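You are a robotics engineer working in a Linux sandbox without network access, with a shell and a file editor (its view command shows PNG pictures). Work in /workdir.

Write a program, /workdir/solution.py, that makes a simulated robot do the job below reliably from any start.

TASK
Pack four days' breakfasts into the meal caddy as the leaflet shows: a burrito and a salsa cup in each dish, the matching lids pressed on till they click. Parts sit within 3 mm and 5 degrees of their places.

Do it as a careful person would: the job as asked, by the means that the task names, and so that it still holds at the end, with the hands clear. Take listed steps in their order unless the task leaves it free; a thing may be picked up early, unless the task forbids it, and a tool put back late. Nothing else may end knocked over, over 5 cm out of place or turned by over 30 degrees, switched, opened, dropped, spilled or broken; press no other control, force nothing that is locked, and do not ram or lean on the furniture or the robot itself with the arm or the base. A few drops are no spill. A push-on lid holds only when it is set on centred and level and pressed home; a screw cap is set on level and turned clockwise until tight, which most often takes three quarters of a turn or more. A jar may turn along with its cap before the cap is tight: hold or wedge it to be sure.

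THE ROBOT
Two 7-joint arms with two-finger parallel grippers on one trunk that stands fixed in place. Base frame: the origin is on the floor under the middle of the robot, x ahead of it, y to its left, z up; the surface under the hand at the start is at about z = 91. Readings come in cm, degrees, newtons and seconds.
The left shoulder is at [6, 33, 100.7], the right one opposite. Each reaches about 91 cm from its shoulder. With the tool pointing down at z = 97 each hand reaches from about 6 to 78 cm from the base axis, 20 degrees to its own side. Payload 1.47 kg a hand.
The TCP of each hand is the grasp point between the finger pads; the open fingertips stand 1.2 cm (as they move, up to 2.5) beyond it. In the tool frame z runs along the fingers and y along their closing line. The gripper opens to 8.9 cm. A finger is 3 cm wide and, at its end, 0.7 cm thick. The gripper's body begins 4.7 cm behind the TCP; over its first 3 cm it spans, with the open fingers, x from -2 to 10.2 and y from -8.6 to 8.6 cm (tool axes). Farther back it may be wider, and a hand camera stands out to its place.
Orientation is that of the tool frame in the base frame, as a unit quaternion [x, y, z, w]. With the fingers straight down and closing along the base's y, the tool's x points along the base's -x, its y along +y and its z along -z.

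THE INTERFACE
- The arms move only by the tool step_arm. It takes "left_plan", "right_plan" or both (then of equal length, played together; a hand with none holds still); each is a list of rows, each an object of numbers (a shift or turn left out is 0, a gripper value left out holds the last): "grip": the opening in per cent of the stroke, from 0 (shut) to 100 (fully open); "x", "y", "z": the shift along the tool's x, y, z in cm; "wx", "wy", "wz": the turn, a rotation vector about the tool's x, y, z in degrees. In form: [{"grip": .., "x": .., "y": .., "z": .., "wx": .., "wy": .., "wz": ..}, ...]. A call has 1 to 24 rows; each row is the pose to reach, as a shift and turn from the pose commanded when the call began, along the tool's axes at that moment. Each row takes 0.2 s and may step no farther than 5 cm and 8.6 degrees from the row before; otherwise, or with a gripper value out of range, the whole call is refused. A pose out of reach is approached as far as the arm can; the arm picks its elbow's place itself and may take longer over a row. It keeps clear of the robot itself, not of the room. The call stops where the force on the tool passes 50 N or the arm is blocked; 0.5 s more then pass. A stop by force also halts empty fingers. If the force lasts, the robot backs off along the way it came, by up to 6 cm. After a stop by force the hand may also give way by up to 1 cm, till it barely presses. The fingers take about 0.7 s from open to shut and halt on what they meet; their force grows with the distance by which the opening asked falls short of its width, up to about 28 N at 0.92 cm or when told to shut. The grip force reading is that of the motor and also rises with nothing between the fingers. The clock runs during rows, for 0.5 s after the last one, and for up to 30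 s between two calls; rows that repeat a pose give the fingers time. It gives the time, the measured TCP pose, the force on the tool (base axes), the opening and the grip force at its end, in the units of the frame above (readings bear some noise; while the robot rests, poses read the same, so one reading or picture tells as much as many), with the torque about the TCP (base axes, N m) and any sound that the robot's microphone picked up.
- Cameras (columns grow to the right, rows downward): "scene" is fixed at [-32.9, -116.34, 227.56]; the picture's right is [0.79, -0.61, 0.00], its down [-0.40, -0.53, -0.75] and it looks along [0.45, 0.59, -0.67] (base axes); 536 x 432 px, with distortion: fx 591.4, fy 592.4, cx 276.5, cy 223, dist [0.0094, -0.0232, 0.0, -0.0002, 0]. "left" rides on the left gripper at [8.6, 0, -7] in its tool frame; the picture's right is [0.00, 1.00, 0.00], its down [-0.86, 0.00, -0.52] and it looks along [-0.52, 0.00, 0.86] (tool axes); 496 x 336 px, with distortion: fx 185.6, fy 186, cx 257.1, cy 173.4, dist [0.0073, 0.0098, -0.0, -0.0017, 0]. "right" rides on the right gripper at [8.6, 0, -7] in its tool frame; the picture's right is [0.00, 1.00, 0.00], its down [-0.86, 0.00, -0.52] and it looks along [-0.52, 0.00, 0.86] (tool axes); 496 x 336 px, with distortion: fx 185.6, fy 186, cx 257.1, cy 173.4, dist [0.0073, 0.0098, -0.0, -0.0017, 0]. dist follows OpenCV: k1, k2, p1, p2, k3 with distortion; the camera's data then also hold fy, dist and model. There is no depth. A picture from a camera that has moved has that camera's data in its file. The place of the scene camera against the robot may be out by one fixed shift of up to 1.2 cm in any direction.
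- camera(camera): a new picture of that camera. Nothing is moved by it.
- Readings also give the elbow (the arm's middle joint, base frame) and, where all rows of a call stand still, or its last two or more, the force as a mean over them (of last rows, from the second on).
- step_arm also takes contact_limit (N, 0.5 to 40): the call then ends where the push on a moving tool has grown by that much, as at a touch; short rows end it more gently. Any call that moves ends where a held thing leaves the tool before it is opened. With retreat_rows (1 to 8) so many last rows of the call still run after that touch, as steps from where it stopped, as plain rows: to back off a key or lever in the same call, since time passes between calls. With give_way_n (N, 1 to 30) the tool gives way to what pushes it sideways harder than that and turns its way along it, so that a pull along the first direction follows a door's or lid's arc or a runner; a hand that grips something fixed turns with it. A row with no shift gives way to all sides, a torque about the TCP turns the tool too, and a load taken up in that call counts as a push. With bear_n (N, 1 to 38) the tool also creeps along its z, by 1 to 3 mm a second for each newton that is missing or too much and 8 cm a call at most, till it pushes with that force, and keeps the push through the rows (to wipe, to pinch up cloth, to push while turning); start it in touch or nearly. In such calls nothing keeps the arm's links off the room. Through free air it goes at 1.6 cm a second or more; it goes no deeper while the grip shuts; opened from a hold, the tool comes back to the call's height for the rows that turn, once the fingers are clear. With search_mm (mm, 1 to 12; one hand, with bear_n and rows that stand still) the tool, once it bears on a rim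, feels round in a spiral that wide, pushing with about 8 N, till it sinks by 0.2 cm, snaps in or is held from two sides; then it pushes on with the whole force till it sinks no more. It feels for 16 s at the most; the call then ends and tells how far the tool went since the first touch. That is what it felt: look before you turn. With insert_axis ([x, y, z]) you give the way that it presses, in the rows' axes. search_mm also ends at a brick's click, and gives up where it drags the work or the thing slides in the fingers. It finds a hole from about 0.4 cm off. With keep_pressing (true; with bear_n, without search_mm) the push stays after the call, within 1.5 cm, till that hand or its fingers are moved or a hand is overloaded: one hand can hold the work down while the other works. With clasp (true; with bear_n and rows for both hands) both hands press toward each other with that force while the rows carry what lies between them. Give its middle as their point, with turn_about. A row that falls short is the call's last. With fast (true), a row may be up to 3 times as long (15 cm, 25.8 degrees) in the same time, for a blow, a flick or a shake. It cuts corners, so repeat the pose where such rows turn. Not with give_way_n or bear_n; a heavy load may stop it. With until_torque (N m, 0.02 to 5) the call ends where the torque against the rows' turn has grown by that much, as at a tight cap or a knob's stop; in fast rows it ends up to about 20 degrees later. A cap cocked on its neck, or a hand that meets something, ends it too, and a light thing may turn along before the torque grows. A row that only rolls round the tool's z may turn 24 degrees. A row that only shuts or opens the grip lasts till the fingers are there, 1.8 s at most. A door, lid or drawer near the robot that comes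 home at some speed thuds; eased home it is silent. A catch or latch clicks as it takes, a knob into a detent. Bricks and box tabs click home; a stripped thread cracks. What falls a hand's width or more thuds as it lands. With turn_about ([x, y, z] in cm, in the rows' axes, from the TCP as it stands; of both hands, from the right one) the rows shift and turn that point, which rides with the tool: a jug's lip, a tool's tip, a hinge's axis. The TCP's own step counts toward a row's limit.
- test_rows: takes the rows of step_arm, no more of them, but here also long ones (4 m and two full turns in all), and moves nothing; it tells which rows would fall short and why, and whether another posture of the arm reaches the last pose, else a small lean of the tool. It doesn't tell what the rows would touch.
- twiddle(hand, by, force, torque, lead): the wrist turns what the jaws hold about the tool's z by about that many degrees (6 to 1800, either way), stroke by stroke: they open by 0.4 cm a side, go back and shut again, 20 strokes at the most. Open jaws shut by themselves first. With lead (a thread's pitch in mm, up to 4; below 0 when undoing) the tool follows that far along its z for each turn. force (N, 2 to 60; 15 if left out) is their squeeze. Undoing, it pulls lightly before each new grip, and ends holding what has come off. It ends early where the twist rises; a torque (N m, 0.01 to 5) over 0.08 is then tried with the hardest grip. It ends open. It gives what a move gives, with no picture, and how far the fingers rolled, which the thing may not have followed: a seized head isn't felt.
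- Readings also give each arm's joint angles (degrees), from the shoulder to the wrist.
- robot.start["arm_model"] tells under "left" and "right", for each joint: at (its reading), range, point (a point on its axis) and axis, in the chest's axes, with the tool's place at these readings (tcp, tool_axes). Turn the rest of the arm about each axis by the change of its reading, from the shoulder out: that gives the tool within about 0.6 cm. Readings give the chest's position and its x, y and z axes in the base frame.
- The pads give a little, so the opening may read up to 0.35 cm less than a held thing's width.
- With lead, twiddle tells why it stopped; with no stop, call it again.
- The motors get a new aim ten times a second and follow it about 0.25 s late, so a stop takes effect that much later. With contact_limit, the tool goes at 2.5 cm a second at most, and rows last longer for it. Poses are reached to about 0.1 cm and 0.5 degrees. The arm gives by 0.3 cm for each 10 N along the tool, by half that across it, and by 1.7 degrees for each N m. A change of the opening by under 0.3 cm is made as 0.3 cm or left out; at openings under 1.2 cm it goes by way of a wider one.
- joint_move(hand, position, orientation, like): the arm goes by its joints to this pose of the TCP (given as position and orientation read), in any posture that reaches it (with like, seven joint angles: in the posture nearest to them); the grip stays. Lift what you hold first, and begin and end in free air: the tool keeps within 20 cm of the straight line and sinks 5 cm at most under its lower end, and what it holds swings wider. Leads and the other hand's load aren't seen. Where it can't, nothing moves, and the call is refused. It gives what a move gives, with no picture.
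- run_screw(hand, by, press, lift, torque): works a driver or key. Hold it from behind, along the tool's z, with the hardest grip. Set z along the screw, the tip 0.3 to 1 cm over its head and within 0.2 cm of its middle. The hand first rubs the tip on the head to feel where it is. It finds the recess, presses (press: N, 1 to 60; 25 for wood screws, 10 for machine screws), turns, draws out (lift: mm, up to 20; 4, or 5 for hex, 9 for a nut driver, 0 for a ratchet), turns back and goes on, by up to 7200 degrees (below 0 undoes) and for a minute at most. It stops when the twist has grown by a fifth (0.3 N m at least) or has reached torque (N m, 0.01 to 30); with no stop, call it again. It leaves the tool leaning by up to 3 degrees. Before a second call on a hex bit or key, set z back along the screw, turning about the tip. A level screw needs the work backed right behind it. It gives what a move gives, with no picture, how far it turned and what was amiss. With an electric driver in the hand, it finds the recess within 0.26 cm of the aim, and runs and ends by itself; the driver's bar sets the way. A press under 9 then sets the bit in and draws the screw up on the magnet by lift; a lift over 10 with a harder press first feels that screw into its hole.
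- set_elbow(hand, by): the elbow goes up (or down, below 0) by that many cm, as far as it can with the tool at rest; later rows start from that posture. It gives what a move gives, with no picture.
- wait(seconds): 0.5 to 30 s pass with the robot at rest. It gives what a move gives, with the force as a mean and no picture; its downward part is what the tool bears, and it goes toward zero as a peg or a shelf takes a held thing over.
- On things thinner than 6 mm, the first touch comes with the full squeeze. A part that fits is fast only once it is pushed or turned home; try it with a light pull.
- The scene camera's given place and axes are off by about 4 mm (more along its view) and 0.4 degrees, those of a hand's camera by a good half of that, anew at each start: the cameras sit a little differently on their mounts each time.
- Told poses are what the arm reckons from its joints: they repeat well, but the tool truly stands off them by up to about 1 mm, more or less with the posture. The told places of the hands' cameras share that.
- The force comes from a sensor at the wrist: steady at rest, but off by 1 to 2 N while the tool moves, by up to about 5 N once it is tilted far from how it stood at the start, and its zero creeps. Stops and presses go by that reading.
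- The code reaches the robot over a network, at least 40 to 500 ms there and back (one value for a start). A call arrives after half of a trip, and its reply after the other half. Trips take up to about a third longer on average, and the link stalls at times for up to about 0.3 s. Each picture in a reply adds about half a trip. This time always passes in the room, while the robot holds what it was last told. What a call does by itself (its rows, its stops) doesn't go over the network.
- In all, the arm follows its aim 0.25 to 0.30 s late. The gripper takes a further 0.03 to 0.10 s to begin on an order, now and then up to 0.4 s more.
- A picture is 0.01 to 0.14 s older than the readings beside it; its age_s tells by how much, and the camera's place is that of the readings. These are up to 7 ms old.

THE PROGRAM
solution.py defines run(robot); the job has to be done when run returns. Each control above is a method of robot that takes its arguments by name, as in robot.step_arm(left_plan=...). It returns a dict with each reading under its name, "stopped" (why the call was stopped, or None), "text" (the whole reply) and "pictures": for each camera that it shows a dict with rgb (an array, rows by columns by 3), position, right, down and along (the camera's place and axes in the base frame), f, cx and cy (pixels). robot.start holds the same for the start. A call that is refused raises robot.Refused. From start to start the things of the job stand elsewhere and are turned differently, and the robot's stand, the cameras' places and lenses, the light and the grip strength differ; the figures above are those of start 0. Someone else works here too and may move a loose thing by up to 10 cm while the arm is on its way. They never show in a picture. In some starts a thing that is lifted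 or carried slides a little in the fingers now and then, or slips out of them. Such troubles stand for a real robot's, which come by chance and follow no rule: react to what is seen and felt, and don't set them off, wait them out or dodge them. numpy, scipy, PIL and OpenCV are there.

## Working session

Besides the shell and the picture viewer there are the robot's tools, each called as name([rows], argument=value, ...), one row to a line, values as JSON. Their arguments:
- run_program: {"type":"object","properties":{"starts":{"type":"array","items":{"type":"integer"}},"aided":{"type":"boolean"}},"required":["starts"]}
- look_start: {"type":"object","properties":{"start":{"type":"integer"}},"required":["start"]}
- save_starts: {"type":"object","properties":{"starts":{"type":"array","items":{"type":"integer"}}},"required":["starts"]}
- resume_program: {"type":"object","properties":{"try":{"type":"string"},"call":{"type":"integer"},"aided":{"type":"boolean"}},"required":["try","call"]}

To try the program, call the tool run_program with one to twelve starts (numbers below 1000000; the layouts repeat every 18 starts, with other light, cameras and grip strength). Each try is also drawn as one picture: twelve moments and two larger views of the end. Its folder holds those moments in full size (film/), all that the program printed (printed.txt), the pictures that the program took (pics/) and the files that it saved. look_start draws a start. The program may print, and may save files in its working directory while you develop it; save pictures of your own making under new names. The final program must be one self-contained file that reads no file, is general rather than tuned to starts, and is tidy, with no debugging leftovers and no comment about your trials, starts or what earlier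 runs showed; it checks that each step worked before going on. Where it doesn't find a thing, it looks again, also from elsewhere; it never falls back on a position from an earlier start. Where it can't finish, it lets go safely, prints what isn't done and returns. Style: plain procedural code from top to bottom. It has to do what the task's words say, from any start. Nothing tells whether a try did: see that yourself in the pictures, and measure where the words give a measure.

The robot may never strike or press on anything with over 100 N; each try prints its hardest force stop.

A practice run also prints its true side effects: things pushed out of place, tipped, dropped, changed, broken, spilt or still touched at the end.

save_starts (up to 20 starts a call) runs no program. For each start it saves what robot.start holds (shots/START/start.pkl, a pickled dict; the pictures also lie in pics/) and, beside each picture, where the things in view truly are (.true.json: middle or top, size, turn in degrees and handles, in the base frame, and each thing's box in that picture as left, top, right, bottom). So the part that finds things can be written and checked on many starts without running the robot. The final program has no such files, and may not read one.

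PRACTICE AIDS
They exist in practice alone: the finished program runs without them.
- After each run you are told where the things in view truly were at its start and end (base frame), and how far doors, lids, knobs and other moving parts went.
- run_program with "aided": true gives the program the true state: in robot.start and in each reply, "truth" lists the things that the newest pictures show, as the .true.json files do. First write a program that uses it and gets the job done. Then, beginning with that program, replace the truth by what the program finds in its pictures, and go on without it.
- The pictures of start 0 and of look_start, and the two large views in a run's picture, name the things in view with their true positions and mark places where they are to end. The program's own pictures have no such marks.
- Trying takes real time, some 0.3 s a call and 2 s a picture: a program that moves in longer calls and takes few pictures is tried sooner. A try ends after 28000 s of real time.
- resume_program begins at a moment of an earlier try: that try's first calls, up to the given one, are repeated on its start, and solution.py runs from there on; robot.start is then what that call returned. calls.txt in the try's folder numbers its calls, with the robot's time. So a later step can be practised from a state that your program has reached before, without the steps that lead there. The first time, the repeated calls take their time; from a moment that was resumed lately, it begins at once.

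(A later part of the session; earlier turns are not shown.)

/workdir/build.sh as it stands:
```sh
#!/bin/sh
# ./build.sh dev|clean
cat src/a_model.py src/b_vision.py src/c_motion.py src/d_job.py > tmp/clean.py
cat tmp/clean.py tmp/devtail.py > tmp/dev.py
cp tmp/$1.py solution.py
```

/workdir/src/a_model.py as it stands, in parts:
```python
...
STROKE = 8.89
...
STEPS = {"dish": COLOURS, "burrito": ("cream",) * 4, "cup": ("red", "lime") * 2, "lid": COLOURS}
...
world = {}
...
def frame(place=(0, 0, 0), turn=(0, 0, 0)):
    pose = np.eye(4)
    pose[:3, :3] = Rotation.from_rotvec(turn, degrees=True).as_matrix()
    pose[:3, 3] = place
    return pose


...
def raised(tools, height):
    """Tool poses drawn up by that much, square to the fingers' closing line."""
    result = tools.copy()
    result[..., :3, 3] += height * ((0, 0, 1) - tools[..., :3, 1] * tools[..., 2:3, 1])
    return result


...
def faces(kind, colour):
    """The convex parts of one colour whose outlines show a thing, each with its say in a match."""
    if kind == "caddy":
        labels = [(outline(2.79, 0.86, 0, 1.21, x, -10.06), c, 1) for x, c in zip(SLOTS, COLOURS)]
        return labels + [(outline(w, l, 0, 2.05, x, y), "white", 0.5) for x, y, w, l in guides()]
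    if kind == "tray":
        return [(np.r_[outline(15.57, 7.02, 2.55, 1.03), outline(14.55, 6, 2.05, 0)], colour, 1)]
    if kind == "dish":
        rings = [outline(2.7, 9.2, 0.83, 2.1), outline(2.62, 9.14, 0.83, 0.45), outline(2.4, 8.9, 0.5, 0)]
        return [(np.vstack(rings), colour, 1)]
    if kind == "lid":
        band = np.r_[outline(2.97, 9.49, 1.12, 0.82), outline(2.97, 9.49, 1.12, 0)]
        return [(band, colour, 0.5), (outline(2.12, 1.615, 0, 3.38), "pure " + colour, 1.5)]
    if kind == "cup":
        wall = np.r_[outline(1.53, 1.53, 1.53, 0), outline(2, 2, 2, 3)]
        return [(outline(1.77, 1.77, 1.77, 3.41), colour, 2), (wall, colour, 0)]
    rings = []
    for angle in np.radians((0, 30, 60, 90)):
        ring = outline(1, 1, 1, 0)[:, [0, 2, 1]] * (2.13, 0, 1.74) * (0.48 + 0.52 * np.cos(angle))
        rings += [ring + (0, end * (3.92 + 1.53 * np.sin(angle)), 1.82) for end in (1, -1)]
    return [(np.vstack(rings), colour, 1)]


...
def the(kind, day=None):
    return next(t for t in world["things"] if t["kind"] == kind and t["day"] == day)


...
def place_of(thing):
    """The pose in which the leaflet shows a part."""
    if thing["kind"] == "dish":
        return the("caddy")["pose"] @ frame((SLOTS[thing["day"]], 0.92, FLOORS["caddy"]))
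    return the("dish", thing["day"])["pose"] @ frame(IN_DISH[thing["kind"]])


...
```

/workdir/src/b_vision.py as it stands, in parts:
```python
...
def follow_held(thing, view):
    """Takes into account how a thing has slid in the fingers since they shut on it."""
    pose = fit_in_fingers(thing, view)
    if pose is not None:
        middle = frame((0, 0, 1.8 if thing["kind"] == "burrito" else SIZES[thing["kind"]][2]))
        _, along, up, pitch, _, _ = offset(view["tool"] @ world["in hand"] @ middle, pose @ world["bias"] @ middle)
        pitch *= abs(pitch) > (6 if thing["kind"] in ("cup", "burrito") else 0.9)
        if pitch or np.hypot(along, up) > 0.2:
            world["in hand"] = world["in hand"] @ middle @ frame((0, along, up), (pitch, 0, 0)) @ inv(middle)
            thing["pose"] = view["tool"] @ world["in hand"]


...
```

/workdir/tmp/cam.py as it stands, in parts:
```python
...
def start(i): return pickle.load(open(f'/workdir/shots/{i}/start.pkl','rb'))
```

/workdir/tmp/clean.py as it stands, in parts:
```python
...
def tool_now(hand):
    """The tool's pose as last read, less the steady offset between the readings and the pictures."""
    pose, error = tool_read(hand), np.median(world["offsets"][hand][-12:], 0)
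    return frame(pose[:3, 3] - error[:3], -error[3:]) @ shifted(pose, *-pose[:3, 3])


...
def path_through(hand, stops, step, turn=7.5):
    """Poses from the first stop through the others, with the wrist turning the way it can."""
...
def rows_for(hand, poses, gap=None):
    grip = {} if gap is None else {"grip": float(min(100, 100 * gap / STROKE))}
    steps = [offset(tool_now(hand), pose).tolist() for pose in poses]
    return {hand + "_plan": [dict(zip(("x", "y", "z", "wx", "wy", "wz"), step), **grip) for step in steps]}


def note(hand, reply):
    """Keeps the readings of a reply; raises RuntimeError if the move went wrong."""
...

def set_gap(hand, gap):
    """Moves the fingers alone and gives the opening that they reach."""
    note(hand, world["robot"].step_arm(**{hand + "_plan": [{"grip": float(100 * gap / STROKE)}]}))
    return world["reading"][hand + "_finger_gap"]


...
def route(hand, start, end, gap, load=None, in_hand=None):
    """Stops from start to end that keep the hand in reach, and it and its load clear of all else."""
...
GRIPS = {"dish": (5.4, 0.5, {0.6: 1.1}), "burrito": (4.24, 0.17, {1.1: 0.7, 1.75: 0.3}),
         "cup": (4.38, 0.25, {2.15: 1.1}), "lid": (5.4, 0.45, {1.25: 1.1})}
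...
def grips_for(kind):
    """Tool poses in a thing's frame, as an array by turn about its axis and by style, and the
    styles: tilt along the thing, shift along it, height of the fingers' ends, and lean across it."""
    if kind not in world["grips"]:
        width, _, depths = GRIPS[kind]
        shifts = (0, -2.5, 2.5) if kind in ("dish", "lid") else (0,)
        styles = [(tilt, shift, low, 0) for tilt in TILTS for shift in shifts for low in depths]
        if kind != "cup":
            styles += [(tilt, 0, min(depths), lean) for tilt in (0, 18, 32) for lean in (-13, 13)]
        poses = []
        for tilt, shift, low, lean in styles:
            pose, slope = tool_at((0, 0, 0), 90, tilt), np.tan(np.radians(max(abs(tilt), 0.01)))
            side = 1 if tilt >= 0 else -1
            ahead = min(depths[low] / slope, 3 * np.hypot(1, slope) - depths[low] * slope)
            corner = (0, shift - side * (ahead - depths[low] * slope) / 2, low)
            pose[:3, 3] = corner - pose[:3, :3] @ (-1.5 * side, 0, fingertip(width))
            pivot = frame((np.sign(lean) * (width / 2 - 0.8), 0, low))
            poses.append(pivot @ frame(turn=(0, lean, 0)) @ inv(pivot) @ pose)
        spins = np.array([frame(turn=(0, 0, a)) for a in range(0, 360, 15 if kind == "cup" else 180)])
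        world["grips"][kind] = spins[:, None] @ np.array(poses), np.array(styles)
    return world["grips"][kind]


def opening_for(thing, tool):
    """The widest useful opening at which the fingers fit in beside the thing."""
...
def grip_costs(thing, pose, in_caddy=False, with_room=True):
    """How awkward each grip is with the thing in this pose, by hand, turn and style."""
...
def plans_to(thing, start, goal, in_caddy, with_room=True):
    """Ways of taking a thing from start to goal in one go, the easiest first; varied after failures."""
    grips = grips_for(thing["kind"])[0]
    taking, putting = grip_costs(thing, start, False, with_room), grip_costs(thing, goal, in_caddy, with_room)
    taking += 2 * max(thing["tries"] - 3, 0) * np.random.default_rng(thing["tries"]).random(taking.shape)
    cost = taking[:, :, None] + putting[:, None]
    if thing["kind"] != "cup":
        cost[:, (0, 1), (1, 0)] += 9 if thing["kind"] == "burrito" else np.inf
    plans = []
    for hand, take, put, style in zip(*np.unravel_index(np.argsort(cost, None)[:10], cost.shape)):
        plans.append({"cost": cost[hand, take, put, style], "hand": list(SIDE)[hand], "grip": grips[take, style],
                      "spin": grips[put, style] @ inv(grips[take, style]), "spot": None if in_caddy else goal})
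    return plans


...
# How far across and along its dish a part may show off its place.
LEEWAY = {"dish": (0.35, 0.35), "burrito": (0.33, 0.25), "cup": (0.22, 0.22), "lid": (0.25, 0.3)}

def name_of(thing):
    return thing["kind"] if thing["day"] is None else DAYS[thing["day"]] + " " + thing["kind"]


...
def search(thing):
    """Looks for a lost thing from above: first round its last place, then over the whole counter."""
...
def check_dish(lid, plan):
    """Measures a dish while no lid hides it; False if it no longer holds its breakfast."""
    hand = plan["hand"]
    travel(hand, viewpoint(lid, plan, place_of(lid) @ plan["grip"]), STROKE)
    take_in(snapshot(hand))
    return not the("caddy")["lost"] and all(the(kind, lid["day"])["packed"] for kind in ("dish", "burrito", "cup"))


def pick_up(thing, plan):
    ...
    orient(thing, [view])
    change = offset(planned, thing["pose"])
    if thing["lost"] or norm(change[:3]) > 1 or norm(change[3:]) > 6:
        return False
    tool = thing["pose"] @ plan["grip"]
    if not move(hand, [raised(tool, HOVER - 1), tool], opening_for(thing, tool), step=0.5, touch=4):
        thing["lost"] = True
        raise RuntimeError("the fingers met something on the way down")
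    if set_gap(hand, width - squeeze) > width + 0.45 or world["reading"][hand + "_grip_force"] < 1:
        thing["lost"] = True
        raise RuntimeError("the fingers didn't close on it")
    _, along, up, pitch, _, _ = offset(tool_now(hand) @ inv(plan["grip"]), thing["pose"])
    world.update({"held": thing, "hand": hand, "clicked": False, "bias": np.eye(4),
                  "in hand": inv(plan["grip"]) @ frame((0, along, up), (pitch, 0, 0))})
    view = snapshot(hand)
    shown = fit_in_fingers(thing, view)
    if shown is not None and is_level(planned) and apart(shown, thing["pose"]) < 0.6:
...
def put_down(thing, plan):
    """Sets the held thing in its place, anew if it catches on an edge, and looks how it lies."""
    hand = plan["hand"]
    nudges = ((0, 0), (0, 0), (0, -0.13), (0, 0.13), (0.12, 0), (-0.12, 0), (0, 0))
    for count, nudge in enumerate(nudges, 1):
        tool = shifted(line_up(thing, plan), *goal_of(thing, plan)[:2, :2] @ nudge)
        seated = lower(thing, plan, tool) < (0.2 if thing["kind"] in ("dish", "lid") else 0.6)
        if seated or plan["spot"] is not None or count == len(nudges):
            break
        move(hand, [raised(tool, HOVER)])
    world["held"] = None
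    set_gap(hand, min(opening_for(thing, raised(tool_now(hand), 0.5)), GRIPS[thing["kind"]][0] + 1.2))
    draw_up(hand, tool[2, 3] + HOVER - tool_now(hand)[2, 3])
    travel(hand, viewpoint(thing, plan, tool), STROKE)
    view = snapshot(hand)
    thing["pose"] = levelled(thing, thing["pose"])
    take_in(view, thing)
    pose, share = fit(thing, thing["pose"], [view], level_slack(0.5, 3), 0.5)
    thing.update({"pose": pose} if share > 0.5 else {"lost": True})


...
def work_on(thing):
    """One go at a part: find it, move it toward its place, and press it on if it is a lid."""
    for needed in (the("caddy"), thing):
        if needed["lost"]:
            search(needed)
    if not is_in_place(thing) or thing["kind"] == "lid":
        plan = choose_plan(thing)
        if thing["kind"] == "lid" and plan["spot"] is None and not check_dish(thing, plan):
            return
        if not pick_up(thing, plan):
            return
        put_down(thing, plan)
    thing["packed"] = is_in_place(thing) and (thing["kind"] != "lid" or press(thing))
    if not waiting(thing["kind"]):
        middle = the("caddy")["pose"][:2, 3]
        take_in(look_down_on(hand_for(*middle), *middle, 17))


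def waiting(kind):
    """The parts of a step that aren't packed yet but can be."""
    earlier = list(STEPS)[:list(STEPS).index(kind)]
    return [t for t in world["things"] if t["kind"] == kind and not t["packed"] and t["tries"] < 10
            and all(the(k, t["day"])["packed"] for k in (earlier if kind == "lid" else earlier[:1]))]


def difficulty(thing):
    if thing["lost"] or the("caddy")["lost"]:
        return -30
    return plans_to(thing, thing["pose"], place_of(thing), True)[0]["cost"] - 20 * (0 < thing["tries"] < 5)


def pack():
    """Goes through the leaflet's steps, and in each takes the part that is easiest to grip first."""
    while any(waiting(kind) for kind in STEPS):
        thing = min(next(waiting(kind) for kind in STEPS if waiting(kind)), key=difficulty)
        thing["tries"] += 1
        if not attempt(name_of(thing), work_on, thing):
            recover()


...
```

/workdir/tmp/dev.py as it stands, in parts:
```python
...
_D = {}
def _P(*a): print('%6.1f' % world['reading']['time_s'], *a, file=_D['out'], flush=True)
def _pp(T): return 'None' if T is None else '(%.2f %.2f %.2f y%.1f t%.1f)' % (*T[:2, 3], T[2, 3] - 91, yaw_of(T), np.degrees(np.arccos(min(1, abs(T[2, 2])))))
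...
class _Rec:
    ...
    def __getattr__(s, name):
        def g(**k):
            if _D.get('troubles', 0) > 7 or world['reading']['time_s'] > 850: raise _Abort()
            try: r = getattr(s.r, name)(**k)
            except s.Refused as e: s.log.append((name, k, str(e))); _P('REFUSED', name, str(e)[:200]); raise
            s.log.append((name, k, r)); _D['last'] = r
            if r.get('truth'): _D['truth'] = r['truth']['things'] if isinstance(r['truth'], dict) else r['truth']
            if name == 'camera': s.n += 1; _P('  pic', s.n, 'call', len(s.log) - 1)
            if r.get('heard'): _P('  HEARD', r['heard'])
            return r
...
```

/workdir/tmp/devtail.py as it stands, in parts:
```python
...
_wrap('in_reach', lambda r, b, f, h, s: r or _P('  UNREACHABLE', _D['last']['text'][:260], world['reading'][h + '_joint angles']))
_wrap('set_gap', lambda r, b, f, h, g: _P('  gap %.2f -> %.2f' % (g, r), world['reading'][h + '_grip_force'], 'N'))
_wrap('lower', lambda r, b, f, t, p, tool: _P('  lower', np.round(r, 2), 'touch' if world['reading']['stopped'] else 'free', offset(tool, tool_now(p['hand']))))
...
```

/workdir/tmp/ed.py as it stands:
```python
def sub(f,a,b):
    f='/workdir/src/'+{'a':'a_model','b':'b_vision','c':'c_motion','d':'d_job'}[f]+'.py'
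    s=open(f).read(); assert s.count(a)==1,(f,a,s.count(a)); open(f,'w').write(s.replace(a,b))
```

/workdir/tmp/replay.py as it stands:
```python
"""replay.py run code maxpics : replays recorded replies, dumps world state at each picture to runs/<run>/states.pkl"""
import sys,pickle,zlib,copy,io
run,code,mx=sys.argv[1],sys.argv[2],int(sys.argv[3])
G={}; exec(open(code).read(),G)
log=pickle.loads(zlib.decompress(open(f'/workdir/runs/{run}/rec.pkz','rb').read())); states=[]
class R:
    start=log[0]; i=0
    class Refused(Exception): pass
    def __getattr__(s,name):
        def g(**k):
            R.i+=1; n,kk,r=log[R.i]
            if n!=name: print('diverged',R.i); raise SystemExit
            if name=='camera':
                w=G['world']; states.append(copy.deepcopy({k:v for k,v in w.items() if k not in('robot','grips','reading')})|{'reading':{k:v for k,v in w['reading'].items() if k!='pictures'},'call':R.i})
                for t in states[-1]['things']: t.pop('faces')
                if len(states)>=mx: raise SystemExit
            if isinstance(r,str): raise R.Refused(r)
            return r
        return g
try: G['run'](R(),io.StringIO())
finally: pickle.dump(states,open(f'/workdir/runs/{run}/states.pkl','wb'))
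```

```bash
cd /workdir && for r in runs/01[02]*; do echo $(basename $r) $(grep -h "gap 4.90\|gap 4.07\|gap 4.13\|gap 4.95" $r/out.txt | awk '{n[$3]++; if(n[$3]<=2) printf "%s>%s/%s ", $3,$5,$6}'); done
```

```text
010_start0 4.90>5.40/12.5 4.90>5.40/12.3 4.07>4.23/3.0 4.07>4.23/3.6 4.13>4.31/4.3 4.13>4.37/5.7 4.95>5.24/6.6 4.95>5.29/6.7
010_start20 4.90>5.40/13.8 4.90>5.40/13.4 4.07>4.25/3.4 4.07>4.25/3.2 4.13>4.39/5.9 4.13>4.36/5.9 4.95>5.26/7.5 4.95>5.40/13.7
010_start22 4.90>5.41/16.2 4.90>5.41/16.3 4.07>4.24/7.9 4.07>4.24/8.1 4.13>4.37/5.4 4.13>4.32/4.6 4.95>5.20/9.1 4.95>5.20/9.4
010_start29 4.90>5.41/16.0 4.90>5.41/16.3 4.07>4.22/10.8 4.07>4.22/3.6 4.13>4.35/5.8 4.13>4.32/5.0 4.95>5.18/9.2 4.95>5.25/9.0
012_start37 4.90>5.40/15.2 4.90>5.40/14.7 4.07>4.24/7.5 4.07>4.24/7.0 4.13>4.32/4.9 4.13>4.32/5.4 4.95>5.24/8.6 4.95>5.24/8.8
012_start39 4.90>5.40/12.0 4.90>5.40/12.5 4.07>4.25/3.6 4.07>4.25/3.7 4.13>4.32/4.2 4.13>4.37/4.7 4.95>5.28/6.3 4.95>5.28/6.4
012_start41 4.90>5.41/12.7 4.90>5.41/12.5 4.07>4.24/3.0 4.07>4.24/3.3 4.13>4.32/4.5 4.13>4.37/3.8 4.95>5.25/7.7 4.95>5.25/7.6
012_start42 4.90>5.38/13.8 4.90>5.38/14.0 4.07>4.25/3.5 4.07>4.25/3.8 4.13>4.37/4.8 4.13>4.33/3.6 4.95>5.23/7.7 4.95>5.23/9.1
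012_start43 4.90>5.40/12.6 4.90>5.40/12.4 4.07>4.25/3.6 4.07>4.25/3.2 4.13>4.37/6.1 4.13>4.37/5.4 4.95>5.23/7.0 4.95>5.23/7.6
012_start44 4.90>5.40/16.2 4.90>5.40/16.3 4.07>4.25/8.1 4.07>4.25/8.4 4.13>4.36/5.7 4.13>4.36/5.7 4.95>5.26/9.3 4.95>5.26/9.3
012_start45 4.90>5.39/12.4 4.90>5.39/12.7 4.07>4.25/3.1 4.07>4.25/3.4 4.13>4.36/6.0 4.13>4.36/5.8 4.95>5.24/7.7 4.95>5.24/7.4
012_start46 4.90>5.40/12.5 4.90>5.40/12.6 4.07>4.24/3.5 4.07>4.24/3.0 4.13>4.33/4.3 4.13>4.33/3.3 4.95>5.28/6.6 4.95>5.28/6.1
012_start48 4.90>5.41/16.4 4.90>5.41/16.4 4.07>4.25/8.2 4.07>4.25/7.9 4.13>4.35/5.9 4.13>4.32/4.8 4.95>5.20/10.4 4.95>5.20/10.4
012_start49 4.90>5.40/16.2 4.90>5.40/16.2 4.07>4.23/7.6 4.07>4.23/8.3 4.13>4.37/5.8 4.13>4.28/4.7 4.95>5.24/9.6 4.95>5.21/9.8
012_start50 4.90>5.40/13.9 4.90>5.40/13.9 4.07>4.24/3.2 4.07>4.24/3.6 4.13>4.35/5.7 4.13>4.35/5.5 4.95>5.29/7.8 4.95>5.24/6.8
012_start51 4.90>5.41/12.1 4.90>5.41/12.5 4.07>4.22/3.5 4.07>4.22/3.5 4.13>4.32/4.8 4.13>4.16/0.1 4.95>5.25/6.8 4.95>5.25/7.9
```

```bash
cd /workdir && cat > tmp/e1.py <<'E'
exec(open('/workdir/tmp/ed.py').read())
sub('b','''(6 if thing["kind"] in ("cup", "burrito") else 0.9)''','''{"dish": 0.9, "lid": 2.6}.get(thing["kind"], 6)''')
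sub('a','''rings += [ring + (0, end''','''rings += [ring + (0.06, end''')
sub('d','"burrito": (0.33, 0.25)','"burrito": (0.25, 0.25)')
sub('c','''def set_gap(hand, gap):
    """Moves the fingers alone and gives the opening that they reach."""
    note(hand, world["robot"].step_arm(**{hand + "_plan": [{"grip": float(100 * gap / STROKE)}]}))''',
'''def set_gap(hand, *gaps):
    """Moves the fingers alone through these openings and gives the one that they reach."""
    note(hand, world["robot"].step_arm(**{hand + "_plan": [{"grip": float(100 * gap / STROKE)} for gap in gaps]}))''')
sub('c','shifts = (0, -2.5, 2.5) if','shifts = (0, -2.5, 2.5, -6, 6) if')
sub('d','''    if set_gap(hand, width - squeeze) > width + 0.45 or world["reading"][hand + "_grip_force"] < 1:''',
'''    if set_gap(hand, width + 0.2, width - squeeze) > width + 0.45 or world["reading"][hand + "_grip_force"] < 1:''')
sub('d','''    hand = plan["hand"]
    nudges = ((0, 0), (0, 0), (0, -0.13), (0, 0.13), (0.12, 0), (-0.12, 0), (0, 0))''',
'''    hand, width = plan["hand"], GRIPS[thing["kind"]][0]
    nudges = ((0, 0), (0, 0), (0, -0.13), (0, 0.13), (0.12, 0), (-0.12, 0), (0, 0))''')
sub('d','''    set_gap(hand, min(opening_for(thing, raised(tool_now(hand), 0.5)), GRIPS[thing["kind"]][0] + 1.2))''',
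'''    set_gap(hand, width + 0.25)
    set_gap(hand, min(opening_for(thing, raised(tool_now(hand), 0.5)), width + 1.2))''')
sub('d','''            search(needed)
    if not is_in''','''            search(needed)
            return
    if not is_in''')
sub('d','''t["tries"] < 10
''','''t["tries"] < 14
''')
sub('d','''    return plans_to(thing, thing["pose"], place_of(thing), True)[0]["cost"] - 20 * (0 < thing["tries"] < 5)''',
'''    cost = plans_to(thing, thing["pose"], place_of(thing), True)[0]["cost"]
    return min(cost, 30) + grip_costs(thing, thing["pose"]).min() - 20 * (0 < thing["tries"] < 6)''')
sub('d','''    while any(waiting(kind) for kind in STEPS):''','''    while the("caddy")["tries"] < 9 and any(waiting(kind) for kind in STEPS):''')
sub('c','''2 * max(thing["tries"] - 3, 0)''','''2 * max(thing["tries"] - 4, 0)''')
E
python3 tmp/e1.py; sed -i "s/_wrap('set_gap', lambda r, b, f, h, g: _P('  gap %.2f -> %.2f' % (g, r)/_wrap('set_gap', lambda r, b, f, h, *g: _P('  gap %.2f -> %.2f' % (g[-1], r)/" tmp/devtail.py; ./build.sh dev; tmp/lg 012_start50 330 400 "follow\|gap"
```

```text
 334.8 lower -.02 free [0 .04 .02 .12 -.24 -.11]
 338.8 pic 59 call 223
 338.8 put TUE cup [.06 .06 0 165.1 ] .96 e [-.08 .06 .05] dyaw .0 tilt 0
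 341.0 pic 60 call 225
 341.0 PLAN THU lid try 1 right cost .2 take (63.61 -41.74 3.49 y-179.2 t0.0) put (57.27 -10.57 6.37 y175.7 t0.0) 
 343.4 pic 61 call 228
 346.0 pic 62 call 230
 348.8 TROUBLE THU lid: the fingers met something on the way down
 352.8 pic 63 call 235
 352.8 find THU lid True (67.81 -39.56 .00 y-91.5 t0.0) .00 .95 s0.36 e [-.09 .04 0 ] dyaw -.5 tilt 0
 352.8 PLAN THU lid try 2 right cost 46.1 take (67.80 -40.11 3.86 y178.5 t13.0) put (43.45 -35.18 3.86 y180.0 t13.0) RELAY
 356.5 pic 64 call 238
 359.7 TROUBLE THU lid: the fingers met something on the way down
 364.5 pic 65 call 243
 364.5 find THU lid True (67.85 -39.64 .00 y-91.5 t0.0) .95 s1.16 
 364.5 PLAN THU lid try 3 right cost 42.0 take (70.11 -39.70 3.71 y178.5 t10.0) put (59.56 -10.30 6.59 y174.9 t10.0) 
 368.6 pic 66 call 246
 371.7 pic 67 call 248
 374.8 TROUBLE THU lid: the fingers met something on the way down
 379.8 pic 68 call 253
 379.8 find THU lid True (67.85 -39.64 .00 y-91.5 t0.0) .95 s1.98 
 379.8 PLAN THU lid try 4 right cost 20.7 take (70.35 -39.70 3.49 y178.5 t0.0) put (59.81 -10.33 6.37 y174.9 t0.0) 
 384.5 pic 69 call 256
 387.6 pic 70 call 258
 392.6 pic 71 call 261
 392.6 fingers [-.01 -.07 -.06 .2 -.22] .94
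 396.2 pic 72 call 264
 396.2 fingers [-.01 .27 .15 .43 .28] .77
 396.2 held SLID [.24 .15 0 ] 
```

```bash
cd /workdir && cat > tmp/stress.py <<'E'

# ---- stress test: the practice build opens its own fingers mid-carry to exercise the recovery code
DROP = {'dish': .3, 'burrito': .3, 'cup': .8, 'lid': .3}; REDO = .15
_travel = travel
def _rng():
    return _D.setdefault('rng', np.random.default_rng(int(world['robot'].start['pictures']['left']['rgb'].sum())))
def travel(hand, end, gap=None):
    t = world['held']
    if t and not t.get('tested'):
        t['tested'] = True
        if _rng().random() < DROP[t['kind']]:
            stops = route(hand, tool_now(hand), end, world['reading'][hand + '_finger_gap'], t, world['in hand'])
            poses = path_through(hand, [tool_now(hand)] + stops, 4.5)
            poses = poses[:max(2, int(np.ceil(len(poses) * _rng().uniform(.4, 1))))]
            while len(poses) > 24:
                note(hand, world['robot'].step_arm(**rows_for(hand, poses[:20]))); poses = poses[20:]
            rows = rows_for(hand, poses); rows[hand + '_plan'][-1]['grip'] = 100 * (GRIPS[t['kind']][0] + .5) / STROKE
            note(hand, world['robot'].step_arm(**rows)); _P('TESTDROP', name_of(t), _pp(t['pose']))
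            t['lost'], world['held'] = True, None
            raise RuntimeError('test drop')
    _travel(hand, end, gap)
_put = put_down
def put_down(thing, plan):
    if plan['spot'] is None and not thing.get('redone') and thing['kind'] in ('burrito', 'cup'):
        thing['redone'] = True
        if _rng().random() < 2 * REDO:
            plan = {**plan, 'spin': frame((0, -.4, 0) if thing['kind'] == 'burrito' else (.33, 0, 0)) @ plan['spin']}; _P('TESTOFF', name_of(thing))
    _put(thing, plan)
E
sed -i "s/_D.get('troubles', 0) > 7 or world\['reading'\]\['time_s'\] > 850/_D.get('troubles', 0) > LIMITS[0] or world['reading']['time_s'] > LIMITS[1]/; s/^_D = {}/_D = {}; LIMITS = [9, 1000]/" tmp/devtail.py
cat > build.sh <<'E'
#!/bin/sh
# ./build.sh dev|clean|stressed
cat src/a_model.py src/b_vision.py src/c_motion.py src/d_job.py > tmp/clean.py
cat tmp/clean.py tmp/devtail.py > tmp/dev.py
(cat tmp/dev.py tmp/stress.py; echo "LIMITS[:] = 18, 1200") > tmp/stressed.py
cp tmp/$1.py solution.py
E
./build.sh stressed; cat tmp/dry.py; python3 tmp/dry.py 012_start44 30 | tail -5
```

```text
"""dry.py run : runs the current dev build against recorded replies until call kinds diverge"""
import sys,pickle,zlib,io
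G={}; exec(open('/workdir/tmp/dev.py').read(),G)
log=pickle.loads(zlib.decompress(open(f'/workdir/runs/{sys.argv[1]}/rec.pkz','rb').read()))
class R:
    start=log[0]; i=0
    class Refused(Exception): pass
    def __getattr__(s,name):
        def g(**k):
            R.i+=1; n,kk,r=log[R.i]
            if n!=name or R.i>int(sys.argv[2]): print('stop',R.i); raise SystemExit
            return r
        return g
G['run'](R(),sys.stdout)
  41.9   held  est-true [-0.    0.01 -0.05] dyaw -0.1 tilt 1
  48.0   lower -0.0 touch [ 0.02  0.05  0.   -0.03  0.08  0.09]
  49.0   gap 5.65 -> 6.62 0.0 N
  50.0   gap 6.60 -> 6.62 0.1 N
stop 29
```

run_program(starts=[52,53,60,66], aided=true)

```text
start 52: the program ran to its end; ended at 435 s after 277 calls; force stops 0; side effects: none; picture: runs/013_start52/film.png
truly, at the start (base frame, cm): meal caddy middle [54.1, -2.5, 93.2], turned -93.0 degrees; red burrito dish middle [66.1, 43.4, 92.1], turned -109.0 degrees; yellow burrito dish middle [66.4, 24.3, 92.1], turned 95.0 degrees; green burrito dish middle [60.8, 32.8, 92.1], turned -90.0 degrees; blue burrito dish middle [72.7, 58.2, 92.1], turned -60.0 degrees; chilled burrito middle [41.1, 49.5, 93.2], turned 5.0 degrees; chilled burrito middle [41.5, 42.2, 93.2], turned 1.0 degrees; chilled burrito middle [41.9, 34.9, 93.2], turned 4.0 degrees; chilled burrito middle [42.3, 27.6, 93.2], turned 2.0 degrees; red salsa cup middle [37.9, 0.5, 92.7], turned -90.0 degrees; green salsa cup middle [43.6, -50.8, 92.7], turned -156.0 degrees; red salsa cup middle [48.8, -36.5, 92.7], turned 87.0 degrees; green salsa cup middle [39.9, -58.4, 92.7], turned -129.0 degrees; red dome lid middle [64.4, -36.7, 92.7], turned -95.0 degrees; yellow dome lid middle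 [64.1, -57.4, 92.7], turned -68.0 degrees; green dome lid middle [62.5, -27.5, 92.7], turned -90.0 degrees
truly, at the end (base frame, cm): meal caddy middle [54.1, -2.5, 93.2], turned -93.0 degrees; red burrito dish middle [55.9, 10.4, 93.3], turned -93.0 degrees; yellow burrito dish middle [55.4, 1.6, 93.3], turned -93.0 degrees; green burrito dish middle [54.8, -6.9, 93.3], turned -93.0 degrees; blue burrito dish middle [54.5, -15.5, 93.3], turned -94.0 degrees; chilled burrito middle [52.3, -6.9, 94.4], turned -2.0 degrees; chilled burrito middle [52.8, 1.5, 94.4], turned -3.0 degrees; chilled burrito middle [49.6, 18.7, 92.8], turned 5.0 degrees; chilled burrito middle [52.0, -15.4, 94.4], turned -3.0 degrees; red salsa cup middle [61.4, -7.2, 94.3], turned -112.0 degrees; green salsa cup middle [50.8, -25.1, 92.7], turned -120.0 degrees; red salsa cup middle [48.8, -36.5, 92.7], turned 87.0 degrees; green salsa cup middle [39.9, -58.4, 92.7], turned -129.0 degrees; red dome lid middle [64.4, -36.7, 92.7], turned -95.0 degrees; yellow dome lid middle [64.1, -57.4, 92.7], turned -68.0 degrees; green dome lid middle [62.5, -27.5, 92.7], turned -90.0 degrees
THU dish: test drop
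MON burrito: test drop
WED burrito: test drop
MON burrito: no grip can reach it
MON burrito: no grip can reach it
MON burrito: no grip can reach it
MON burrito: no grip can reach it
WED burrito: the fingers met something on the way down
WED burrito: the fingers met something on the way down
MON burrito: no grip can reach it
MON burrito: no grip can reach it
MON burrito: no grip can reach it
MON burrito: no grip can reach it
MON burrito: no grip can reach it
MON burrito: no grip can reach it
MON burrito: no grip can reach it
MON burrito: no grip can reach it
WED burrito: the fingers met something on the way down
THU cup: test drop
DEV ABORT

start 53: the program ran to its end; ended at 448 s after 319 calls; force stops 0; side effects: none; picture: runs/013_start53/film.png
truly, at the start (base frame, cm): meal caddy middle [50.1, -2.4, 93.2], turned -89.0 degrees; red burrito dish middle [72.6, 44.4, 92.1], turned -80.0 degrees; yellow burrito dish middle [64.5, 24.6, 92.1], turned -89.0 degrees; green burrito dish middle [71.8, 56.2, 92.1], turned -109.0 degrees; blue burrito dish middle [67.7, 32.7, 92.1], turned -93.0 degrees; chilled burrito middle [42.8, 46.5, 93.2], turned 6.0 degrees; chilled burrito middle [43.3, 39.2, 93.2], turned 2.0 degrees; chilled burrito middle [43.8, 31.9, 93.2], turned 5.0 degrees; chilled burrito middle [44.3, 24.6, 93.2], turned 3.0 degrees; red salsa cup middle [46.0, -29.6, 92.7], turned -103.0 degrees; green salsa cup middle [45.3, -38.3, 92.7], turned 46.0 degrees; red salsa cup middle [46.0, -50.1, 92.7], turned -147.0 degrees; green salsa cup middle [40.1, -58.7, 92.7], turned -17.0 degrees; red dome lid middle [70.5, -37.2, 92.7], turned -83.0 degrees; yellow dome lid middle [54.4, -59.0, 92.7], turned -95.0 degrees; green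 dome lid middle [59.9, -26.6, 92.7], turned -91.0 degrees
truly, at the end (base frame, cm): meal caddy middle [50.1, -2.4, 93.2], turned -89.0 degrees; red burrito dish middle [51.0, 10.4, 93.3], turned -89.0 degrees; yellow burrito dish middle [51.0, 1.8, 93.3], turned -89.0 degrees; green burrito dish middle [51.1, -6.6, 93.3], turned -89.0 degrees; blue burrito dish middle [51.4, -15.4, 93.3], turned -89.0 degrees; chilled burrito middle [48.3, 10.3, 94.4], turned 1.0 degrees; chilled burrito middle [46.7, -7.6, 98.0], turned 1.0 degrees; chilled burrito middle [47.8, -6.4, 94.4], turned 1.0 degrees; chilled burrito middle [49.4, -10.9, 95.3], turned 1.0 degrees; red salsa cup middle [46.0, -29.6, 92.7], turned -103.0 degrees; green salsa cup middle [45.3, -38.3, 92.7], turned 46.0 degrees; red salsa cup middle [46.0, -50.1, 92.7], turned -147.0 degrees; green salsa cup middle [40.1, -58.7, 92.7], turned -17.0 degrees; red dome lid middle [70.5, -37.2, 92.7], turned -83.0 degrees; yellow dome lid middle [54.4, -59.0, 92.7], turned -95.0 degrees; green dome lid middle [59.9, -26.6, 92.7], turned -91.0 degrees
truly, parts that move: far cabinet right top drawer slides from 0 (shut) to 360 (open) mm: 0 at the start, 0 to 0 on the way, 0 at the end
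WED dish: test drop
THU burrito: test drop
THU burrito: the THU burrito can't be found
WED burrito: no grip can reach it
WED burrito: no grip can reach it
WED burrito: no grip can reach it
WED burrito: no grip can reach it
WED burrito: no grip can reach it
WED burrito: no grip can reach it
WED burrito: no grip can reach it
WED burrito: no grip can reach it
WED burrito: no grip can reach it
WED burrito: no grip can reach it
WED burrito: no grip can reach it
TUE burrito: no grip can reach it
TUE burrito: no grip can reach it
TUE burrito: no grip can reach it
TUE burrito: no grip can reach it
TUE burrito: no grip can reach it
TUE burrito: no grip can reach it
TUE burrito: no grip can reach it
TUE burrito: no grip can reach it
TUE burrito: no grip can reach it
TUE burrito: no grip can reach it
DEV ABORT

start 60: the program ran to its end; ended at 820 s after 550 calls; force stops 0; side effects: prep lid red is still touched; picture: runs/013_start60/film.png
truly, at the start (base frame, cm): meal caddy middle [49.4, -8.2, 93.2], turned -94.0 degrees; red burrito dish middle [61.5, 35.9, 92.1], turned -91.0 degrees; yellow burrito dish middle [57.6, 19.6, 92.1], turned -87.0 degrees; green burrito dish middle [59.8, 53.7, 92.1], turned -55.0 degrees; blue burrito dish middle [58.0, 27.2, 92.1], turned -90.0 degrees; chilled burrito middle [39.4, 42.3, 93.2], turned 2.0 degrees; chilled burrito middle [39.4, 35.0, 93.2], turned -2.0 degrees; chilled burrito middle [39.4, 27.7, 93.2], turned 1.0 degrees; chilled burrito middle [39.5, 20.4, 93.2], turned -1.0 degrees; red salsa cup middle [33.2, -38.5, 92.7], turned -115.0 degrees; green salsa cup middle [43.2, -62.1, 92.7], turned 102.0 degrees; red salsa cup middle [37.6, -51.3, 92.7], turned -21.0 degrees; green salsa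 cup middle [31.2, -59.0, 92.7], turned 61.0 degrees; red dome lid middle [55.6, -41.4, 92.7], turned -93.0 degrees; yellow dome lid middle [61.3, -60.4, 92.7], turned -98.0 degrees; green dome lid middle [57.5, -32.5, 92.7], turned -90.0 degrees
truly, at the end (base frame, cm): meal caddy middle [47.6, -19.5, 93.2], turned -92.0 degrees; red burrito dish middle [49.0, -6.6, 93.3], turned -92.0 degrees; yellow burrito dish middle [48.7, -15.3, 93.3], turned -92.0 degrees; green burrito dish middle [48.4, -23.9, 93.3], turned -91.0 degrees; blue burrito dish middle [48.2, -32.5, 93.3], turned -92.0 degrees; chilled burrito middle [45.5, -32.5, 94.4], turned -2.0 degrees; chilled burrito middle [46.0, -15.2, 94.4], turned -3.0 degrees; chilled burrito middle [45.7, -23.9, 94.4], turned -2.0 degrees; chilled burrito middle [42.3, 2.2, 93.1], turned 2.0 degrees; red salsa cup middle [48.9, -6.9, 94.5], turned -42.0 degrees; green salsa cup middle [54.6, -32.8, 94.3], turned 131.0 degrees; red salsa cup middle [54.9, -24.0, 94.3], turned 23.0 degrees; green salsa cup middle [55.2, -15.5, 94.3], turned 86.0 degrees; red dome lid middle [55.8, -46.9, 92.7], turned -86.0 degrees; yellow dome lid middle [61.3, -60.4, 92.7], turned -98.0 degrees; green dome lid middle [57.5, -40.8, 92.7], turned -86.0 degrees
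MON dish: test drop
WED dish: test drop
TUE dish: test drop
MON dish: it can't be lined up with its place
TUE burrito: test drop
MON burrito: test drop
MON burrito: the fingers didn't close on it
MON burrito: the fingers met something on the way down
MON burrito: the fingers didn't close on it
MON burrito: the fingers met something on the way down
WED cup: test drop
MON cup: test drop
MON cup: the MON cup can't be found
MON cup: the MON cup can't be found
MON cup: the MON cup can't be found
MON cup: the MON cup can't be found
TUE cup: test drop
TUE cup: it slipped out of the fingers
WED lid: the fingers met something on the way down
DEV ABORT

start 66: the program ran to its end; ended at 269 s after 168 calls; force stops 0; side effects: none; picture: runs/013_start66/film.png
truly, at the start (base frame, cm): meal caddy middle [51.1, 2.2, 93.2], turned -93.0 degrees; red burrito dish middle [65.0, 46.3, 92.1], turned -79.0 degrees; yellow burrito dish middle [63.0, 28.5, 92.1], turned -90.0 degrees; green burrito dish middle [63.6, 63.1, 92.1], turned 176.0 degrees; blue burrito dish middle [65.5, 36.1, 92.1], turned -87.0 degrees; chilled burrito middle [44.3, 55.9, 93.2], turned 3.0 degrees; chilled burrito middle [44.4, 48.6, 93.2], turned -1.0 degrees; chilled burrito middle [44.5, 41.3, 93.2], turned 2.0 degrees; chilled burrito middle [44.6, 34.0, 93.2], turned 0.0 degrees; red salsa cup middle [68.2, -0.8, 92.7], turned 107.0 degrees; green salsa cup middle [37.1, -31.4, 92.7], turned 124.0 degrees; red salsa cup middle [47.8, -31.9, 92.7], turned -116.0 degrees; green salsa cup middle [40.8, -53.6, 92.7], turned 15.0 degrees; red dome lid middle [62.6, -31.9, 92.7], turned -92.0 degrees; yellow dome lid middle [60.2, -52.2, 92.7], turned -96.0 degrees; green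 dome lid middle [61.2, -22.3, 92.7], turned -92.0 degrees
truly, at the end (base frame, cm): meal caddy middle [51.1, 2.2, 93.2], turned -93.0 degrees; red burrito dish middle [52.7, 15.0, 93.3], turned -92.0 degrees; yellow burrito dish middle [52.3, 6.4, 93.3], turned -93.0 degrees; green burrito dish middle [51.9, -2.2, 93.3], turned -93.0 degrees; blue burrito dish middle [51.5, -10.7, 93.3], turned -92.0 degrees; chilled burrito middle [48.5, 22.8, 96.8], turned -2.0 degrees; chilled burrito middle [50.1, 15.1, 94.4], turned -2.0 degrees; chilled burrito middle [49.0, 22.7, 93.0], turned 3.0 degrees; chilled burrito middle [48.9, -10.7, 94.4], turned -2.0 degrees; red salsa cup middle [68.2, -0.8, 92.7], turned 107.0 degrees; green salsa cup middle [37.1, -31.4, 92.7], turned 124.0 degrees; red salsa cup middle [47.8, -31.9, 92.7], turned -116.0 degrees; green salsa cup middle [40.8, -53.6, 92.7], turned 15.0 degrees; red dome lid middle [62.6, -31.9, 92.7], turned -92.0 degrees; yellow dome lid middle [60.2, -52.2, 92.7], turned -96.0 degrees; green dome lid middle [61.2, -22.3, 92.7], turned -92.0 degrees
truly, parts that move: far cabinet left drawer slides from 0 (shut) to 360 (open) mm: 0 at the start, 0 to 0 on the way, 0 at the end; far cabinet right top drawer slides from 0 (shut) to 360 (open) mm: 0 at the start, 0 to 0 on the way, 0 at the end
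WED dish: it slipped out of the fingers
TUE burrito: test drop
WED burrito: test drop
WED burrito: no grip can reach it
WED burrito: no grip can reach it
WED burrito: no grip can reach it
WED burrito: no grip can reach it
TUE burrito: no grip can reach it
TUE burrito: no grip can reach it
TUE burrito: no grip can reach it
TUE burrito: no grip can reach it
WED burrito: no grip can reach it
WED burrito: no grip can reach it
WED burrito: no grip can reach it
WED burrito: no grip can reach it
WED burrito: no grip can reach it
WED burrito: no grip can reach it
WED burrito: no grip can reach it
WED burrito: no grip can reach it
TUE burrito: no grip can reach it
TUE burrito: no grip can reach it
TUE burrito: no grip can reach it
TUE burrito: no grip can reach it
TUE burrito: no grip can reach it
TUE burrito: no grip can reach it
TUE burrito: no grip can reach it
TUE burrito: no grip can reach it
DEV ABORT
```

```bash
cd /workdir && cp -r src tmp/src013; for s in 52 53 60 66; do (python3 tmp/replay.py 013_start$s runs/013_start$s/solution.py 999 >/dev/null 2>&1 &) ; done; tmp/lg 013_start52 120 340 "follow\|gap\|pic\|fingers\|held" | uniq -f1 | head -70
```

```text
 143.3 lower -.0 touch [0 .02 0 .04 -.32 .12]
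 148.1 put TUE dish [-.02 .09 0 -.18] .96 e [-.03 .01 0 ] dyaw -.5 tilt 0
 149.9 PLAN MON burrito try 1 left cost .1 take (41.97 34.87 3.90 y-177.0 t0.0) put (53.17 10.33 5.10 y176.7 t0.0) 
 160.0 TESTDROP MON burrito (49.40 20.80 6.06 y-90.0 t0.2)
 160.0 TROUBLE MON burrito: test drop
 163.6 find MON burrito True (49.54 18.71 -.00 y-85.9 t0.0) .91 s0.00 e [-.06 .01 0 ] dyaw -.9 tilt 180
 163.6 PLAN TUE burrito try 1 left cost .3 take (41.44 42.32 3.90 y-178.8 t0.0) put (52.71 1.84 5.10 y176.6 t0.0) 
 182.6 lower .09 free [-.06 .06 -.95 -.18 .24 .01]
 188.5 put TUE burrito [.15 -.04 0 -.67] .89 e [-.13 .02 0 ] dyaw -.1 tilt 0
 188.5 PLAN WED burrito try 1 left cost .4 take (41.05 49.56 3.90 y-174.8 t0.0) put (52.11 -6.81 5.10 y176.5 t0.0) 
 197.2 TESTOFF WED burrito
 201.0 TESTDROP WED burrito (52.00 1.89 6.43 y-92.2 t0.2)
 201.0 TROUBLE WED burrito: test drop
 205.5 find WED burrito False (52.00 1.89 6.43 y-92.2 t0.2) .61 .46 .40 .40 .36 .06 s0.00 
 206.7 find WED burrito False (52.00 1.89 6.43 y-92.2 t0.2) .72 .41 .39 .24 .80 .31 s0.00 
 206.7 FALLEN WED burrito True (50.87 6.04 2.87 y-93.5 t0.4) .75 .81 .68 .68 .54 .46 e [-.14 -.16 .07] dyaw -.5 tilt 12
 206.7 PLAN THU burrito try 1 left cost .9 take (41.83 27.77 4.13 y-175.5 t10.0) put (51.37 -15.23 5.33 y176.8 t10.0) 
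 215.0 TESTOFF THU burrito
 218.8 DOUBT TUE burrito .75
 218.8 find TUE burrito False (52.82 1.34 1.60 y-92.9 t0.0) .20 .18 .00 .15 .00 .00 s0.00 e [.02 -.36 0 ] dyaw 1.1 tilt 0
 225.6 lower -.02 free [.15 .04 -.8 .19 -.12 .34]
 229.7 DOUBT TUE burrito .79
 229.7 find TUE burrito False (52.82 1.34 1.60 y-92.9 t0.0) .19 .19 .00 .09 .12 .67 s0.00 e [.02 -.36 0 ] dyaw 1.1 tilt 0
 229.7 put THU burrito [.15 -.4 0 -1.25] .88 e [-.16 -.05 0 ] dyaw .4 tilt 0
 237.9 PLAN THU burrito try 2 right cost 23.7 take (51.34 -15.45 5.75 y175.4 t0.0) put (51.74 -15.33 5.75 y176.7 t0.0) 
 240.4 DOUBT TUE burrito .73
 240.4 find TUE burrito False (52.82 1.34 1.60 y-92.9 t0.0) .50 .11 .00 .28 .16 .00 s0.00 e [.02 -.36 0 ] dyaw 1.1 tilt 0
 246.9 DOUBT TUE burrito .64
 253.4 lower -.03 free [-.02 .06 -.15 .2 .23 -.34]
 258.1 DOUBT TUE burrito .58
 258.1 put THU burrito [.17 .07 0 .77] .81 e [-.24 -.06 0 ] dyaw 1.3 tilt 0
 258.1 TROUBLE MON burrito: no grip can reach it
 263.2 UNREACHABLE right hand would fall short: row 3, 4, 5 (row 3: joint 7 at its end (1 is at the shoulder); short by .5 cm and 21.0 degrees; another posture of the arm
 277.7 PLAN WED burrito try 3 left cost 31.5 take (50.85 6.04 6.37 y176.5 t0.4) put (52.07 -6.66 5.10 y176.5 t0.0) 
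 288.7 find WED burrito False (51.01 6.17 2.87 y-93.0 t0.4) .42 .54 .42 .36 .34 .42 s0.00 e [0 -.03 .07] dyaw .0 tilt 12
 290.0 find WED burrito False (51.01 6.17 2.87 y-93.0 t0.4) .17 .21 .07 .28 .17 .00 s0.00 e [0 -.03 .07] dyaw .0 tilt 12
 290.0 FALLEN WED burrito True (50.94 6.16 2.85 y-93.2 t2.3) .30 .30 .61 .75 .76 .76 e [-.14 -.03 .05] dyaw -.2 tilt 12
 296.1 PLAN WED burrito try 5 right cost 25.8 take (51.13 6.15 6.59 y-3.2 t7.7) put (52.41 -6.68 5.33 y-3.5 t10.0) 
 313.8 find WED burrito False (50.93 6.22 2.85 y-93.1 t2.3) .48 .71 .40 .13 .36 .41 s0.00 e [-.14 .03 .05] dyaw -.1 tilt 12
 315.2 find WED burrito False (50.93 6.22 2.85 y-93.1 t2.3) .27 .27 .24 .33 .19 .10 s0.00 e [-.14 .03 .05] dyaw -.1 tilt 12
 315.2 FALLEN WED burrito True (50.83 6.19 2.70 y-93.4 t2.5) .31 .45 .41 .33 .78 .76 e [-.25 0 -.1 ] dyaw -.4 tilt 12
 315.2 TROUBLE MON burrito: no grip can reach it
 315.2 PLAN WED burrito try 7 right cost 31.6 take (50.65 6.20 6.85 y176.6 t2.5) put (52.07 -6.66 5.75 y176.5 t0.0) 
```

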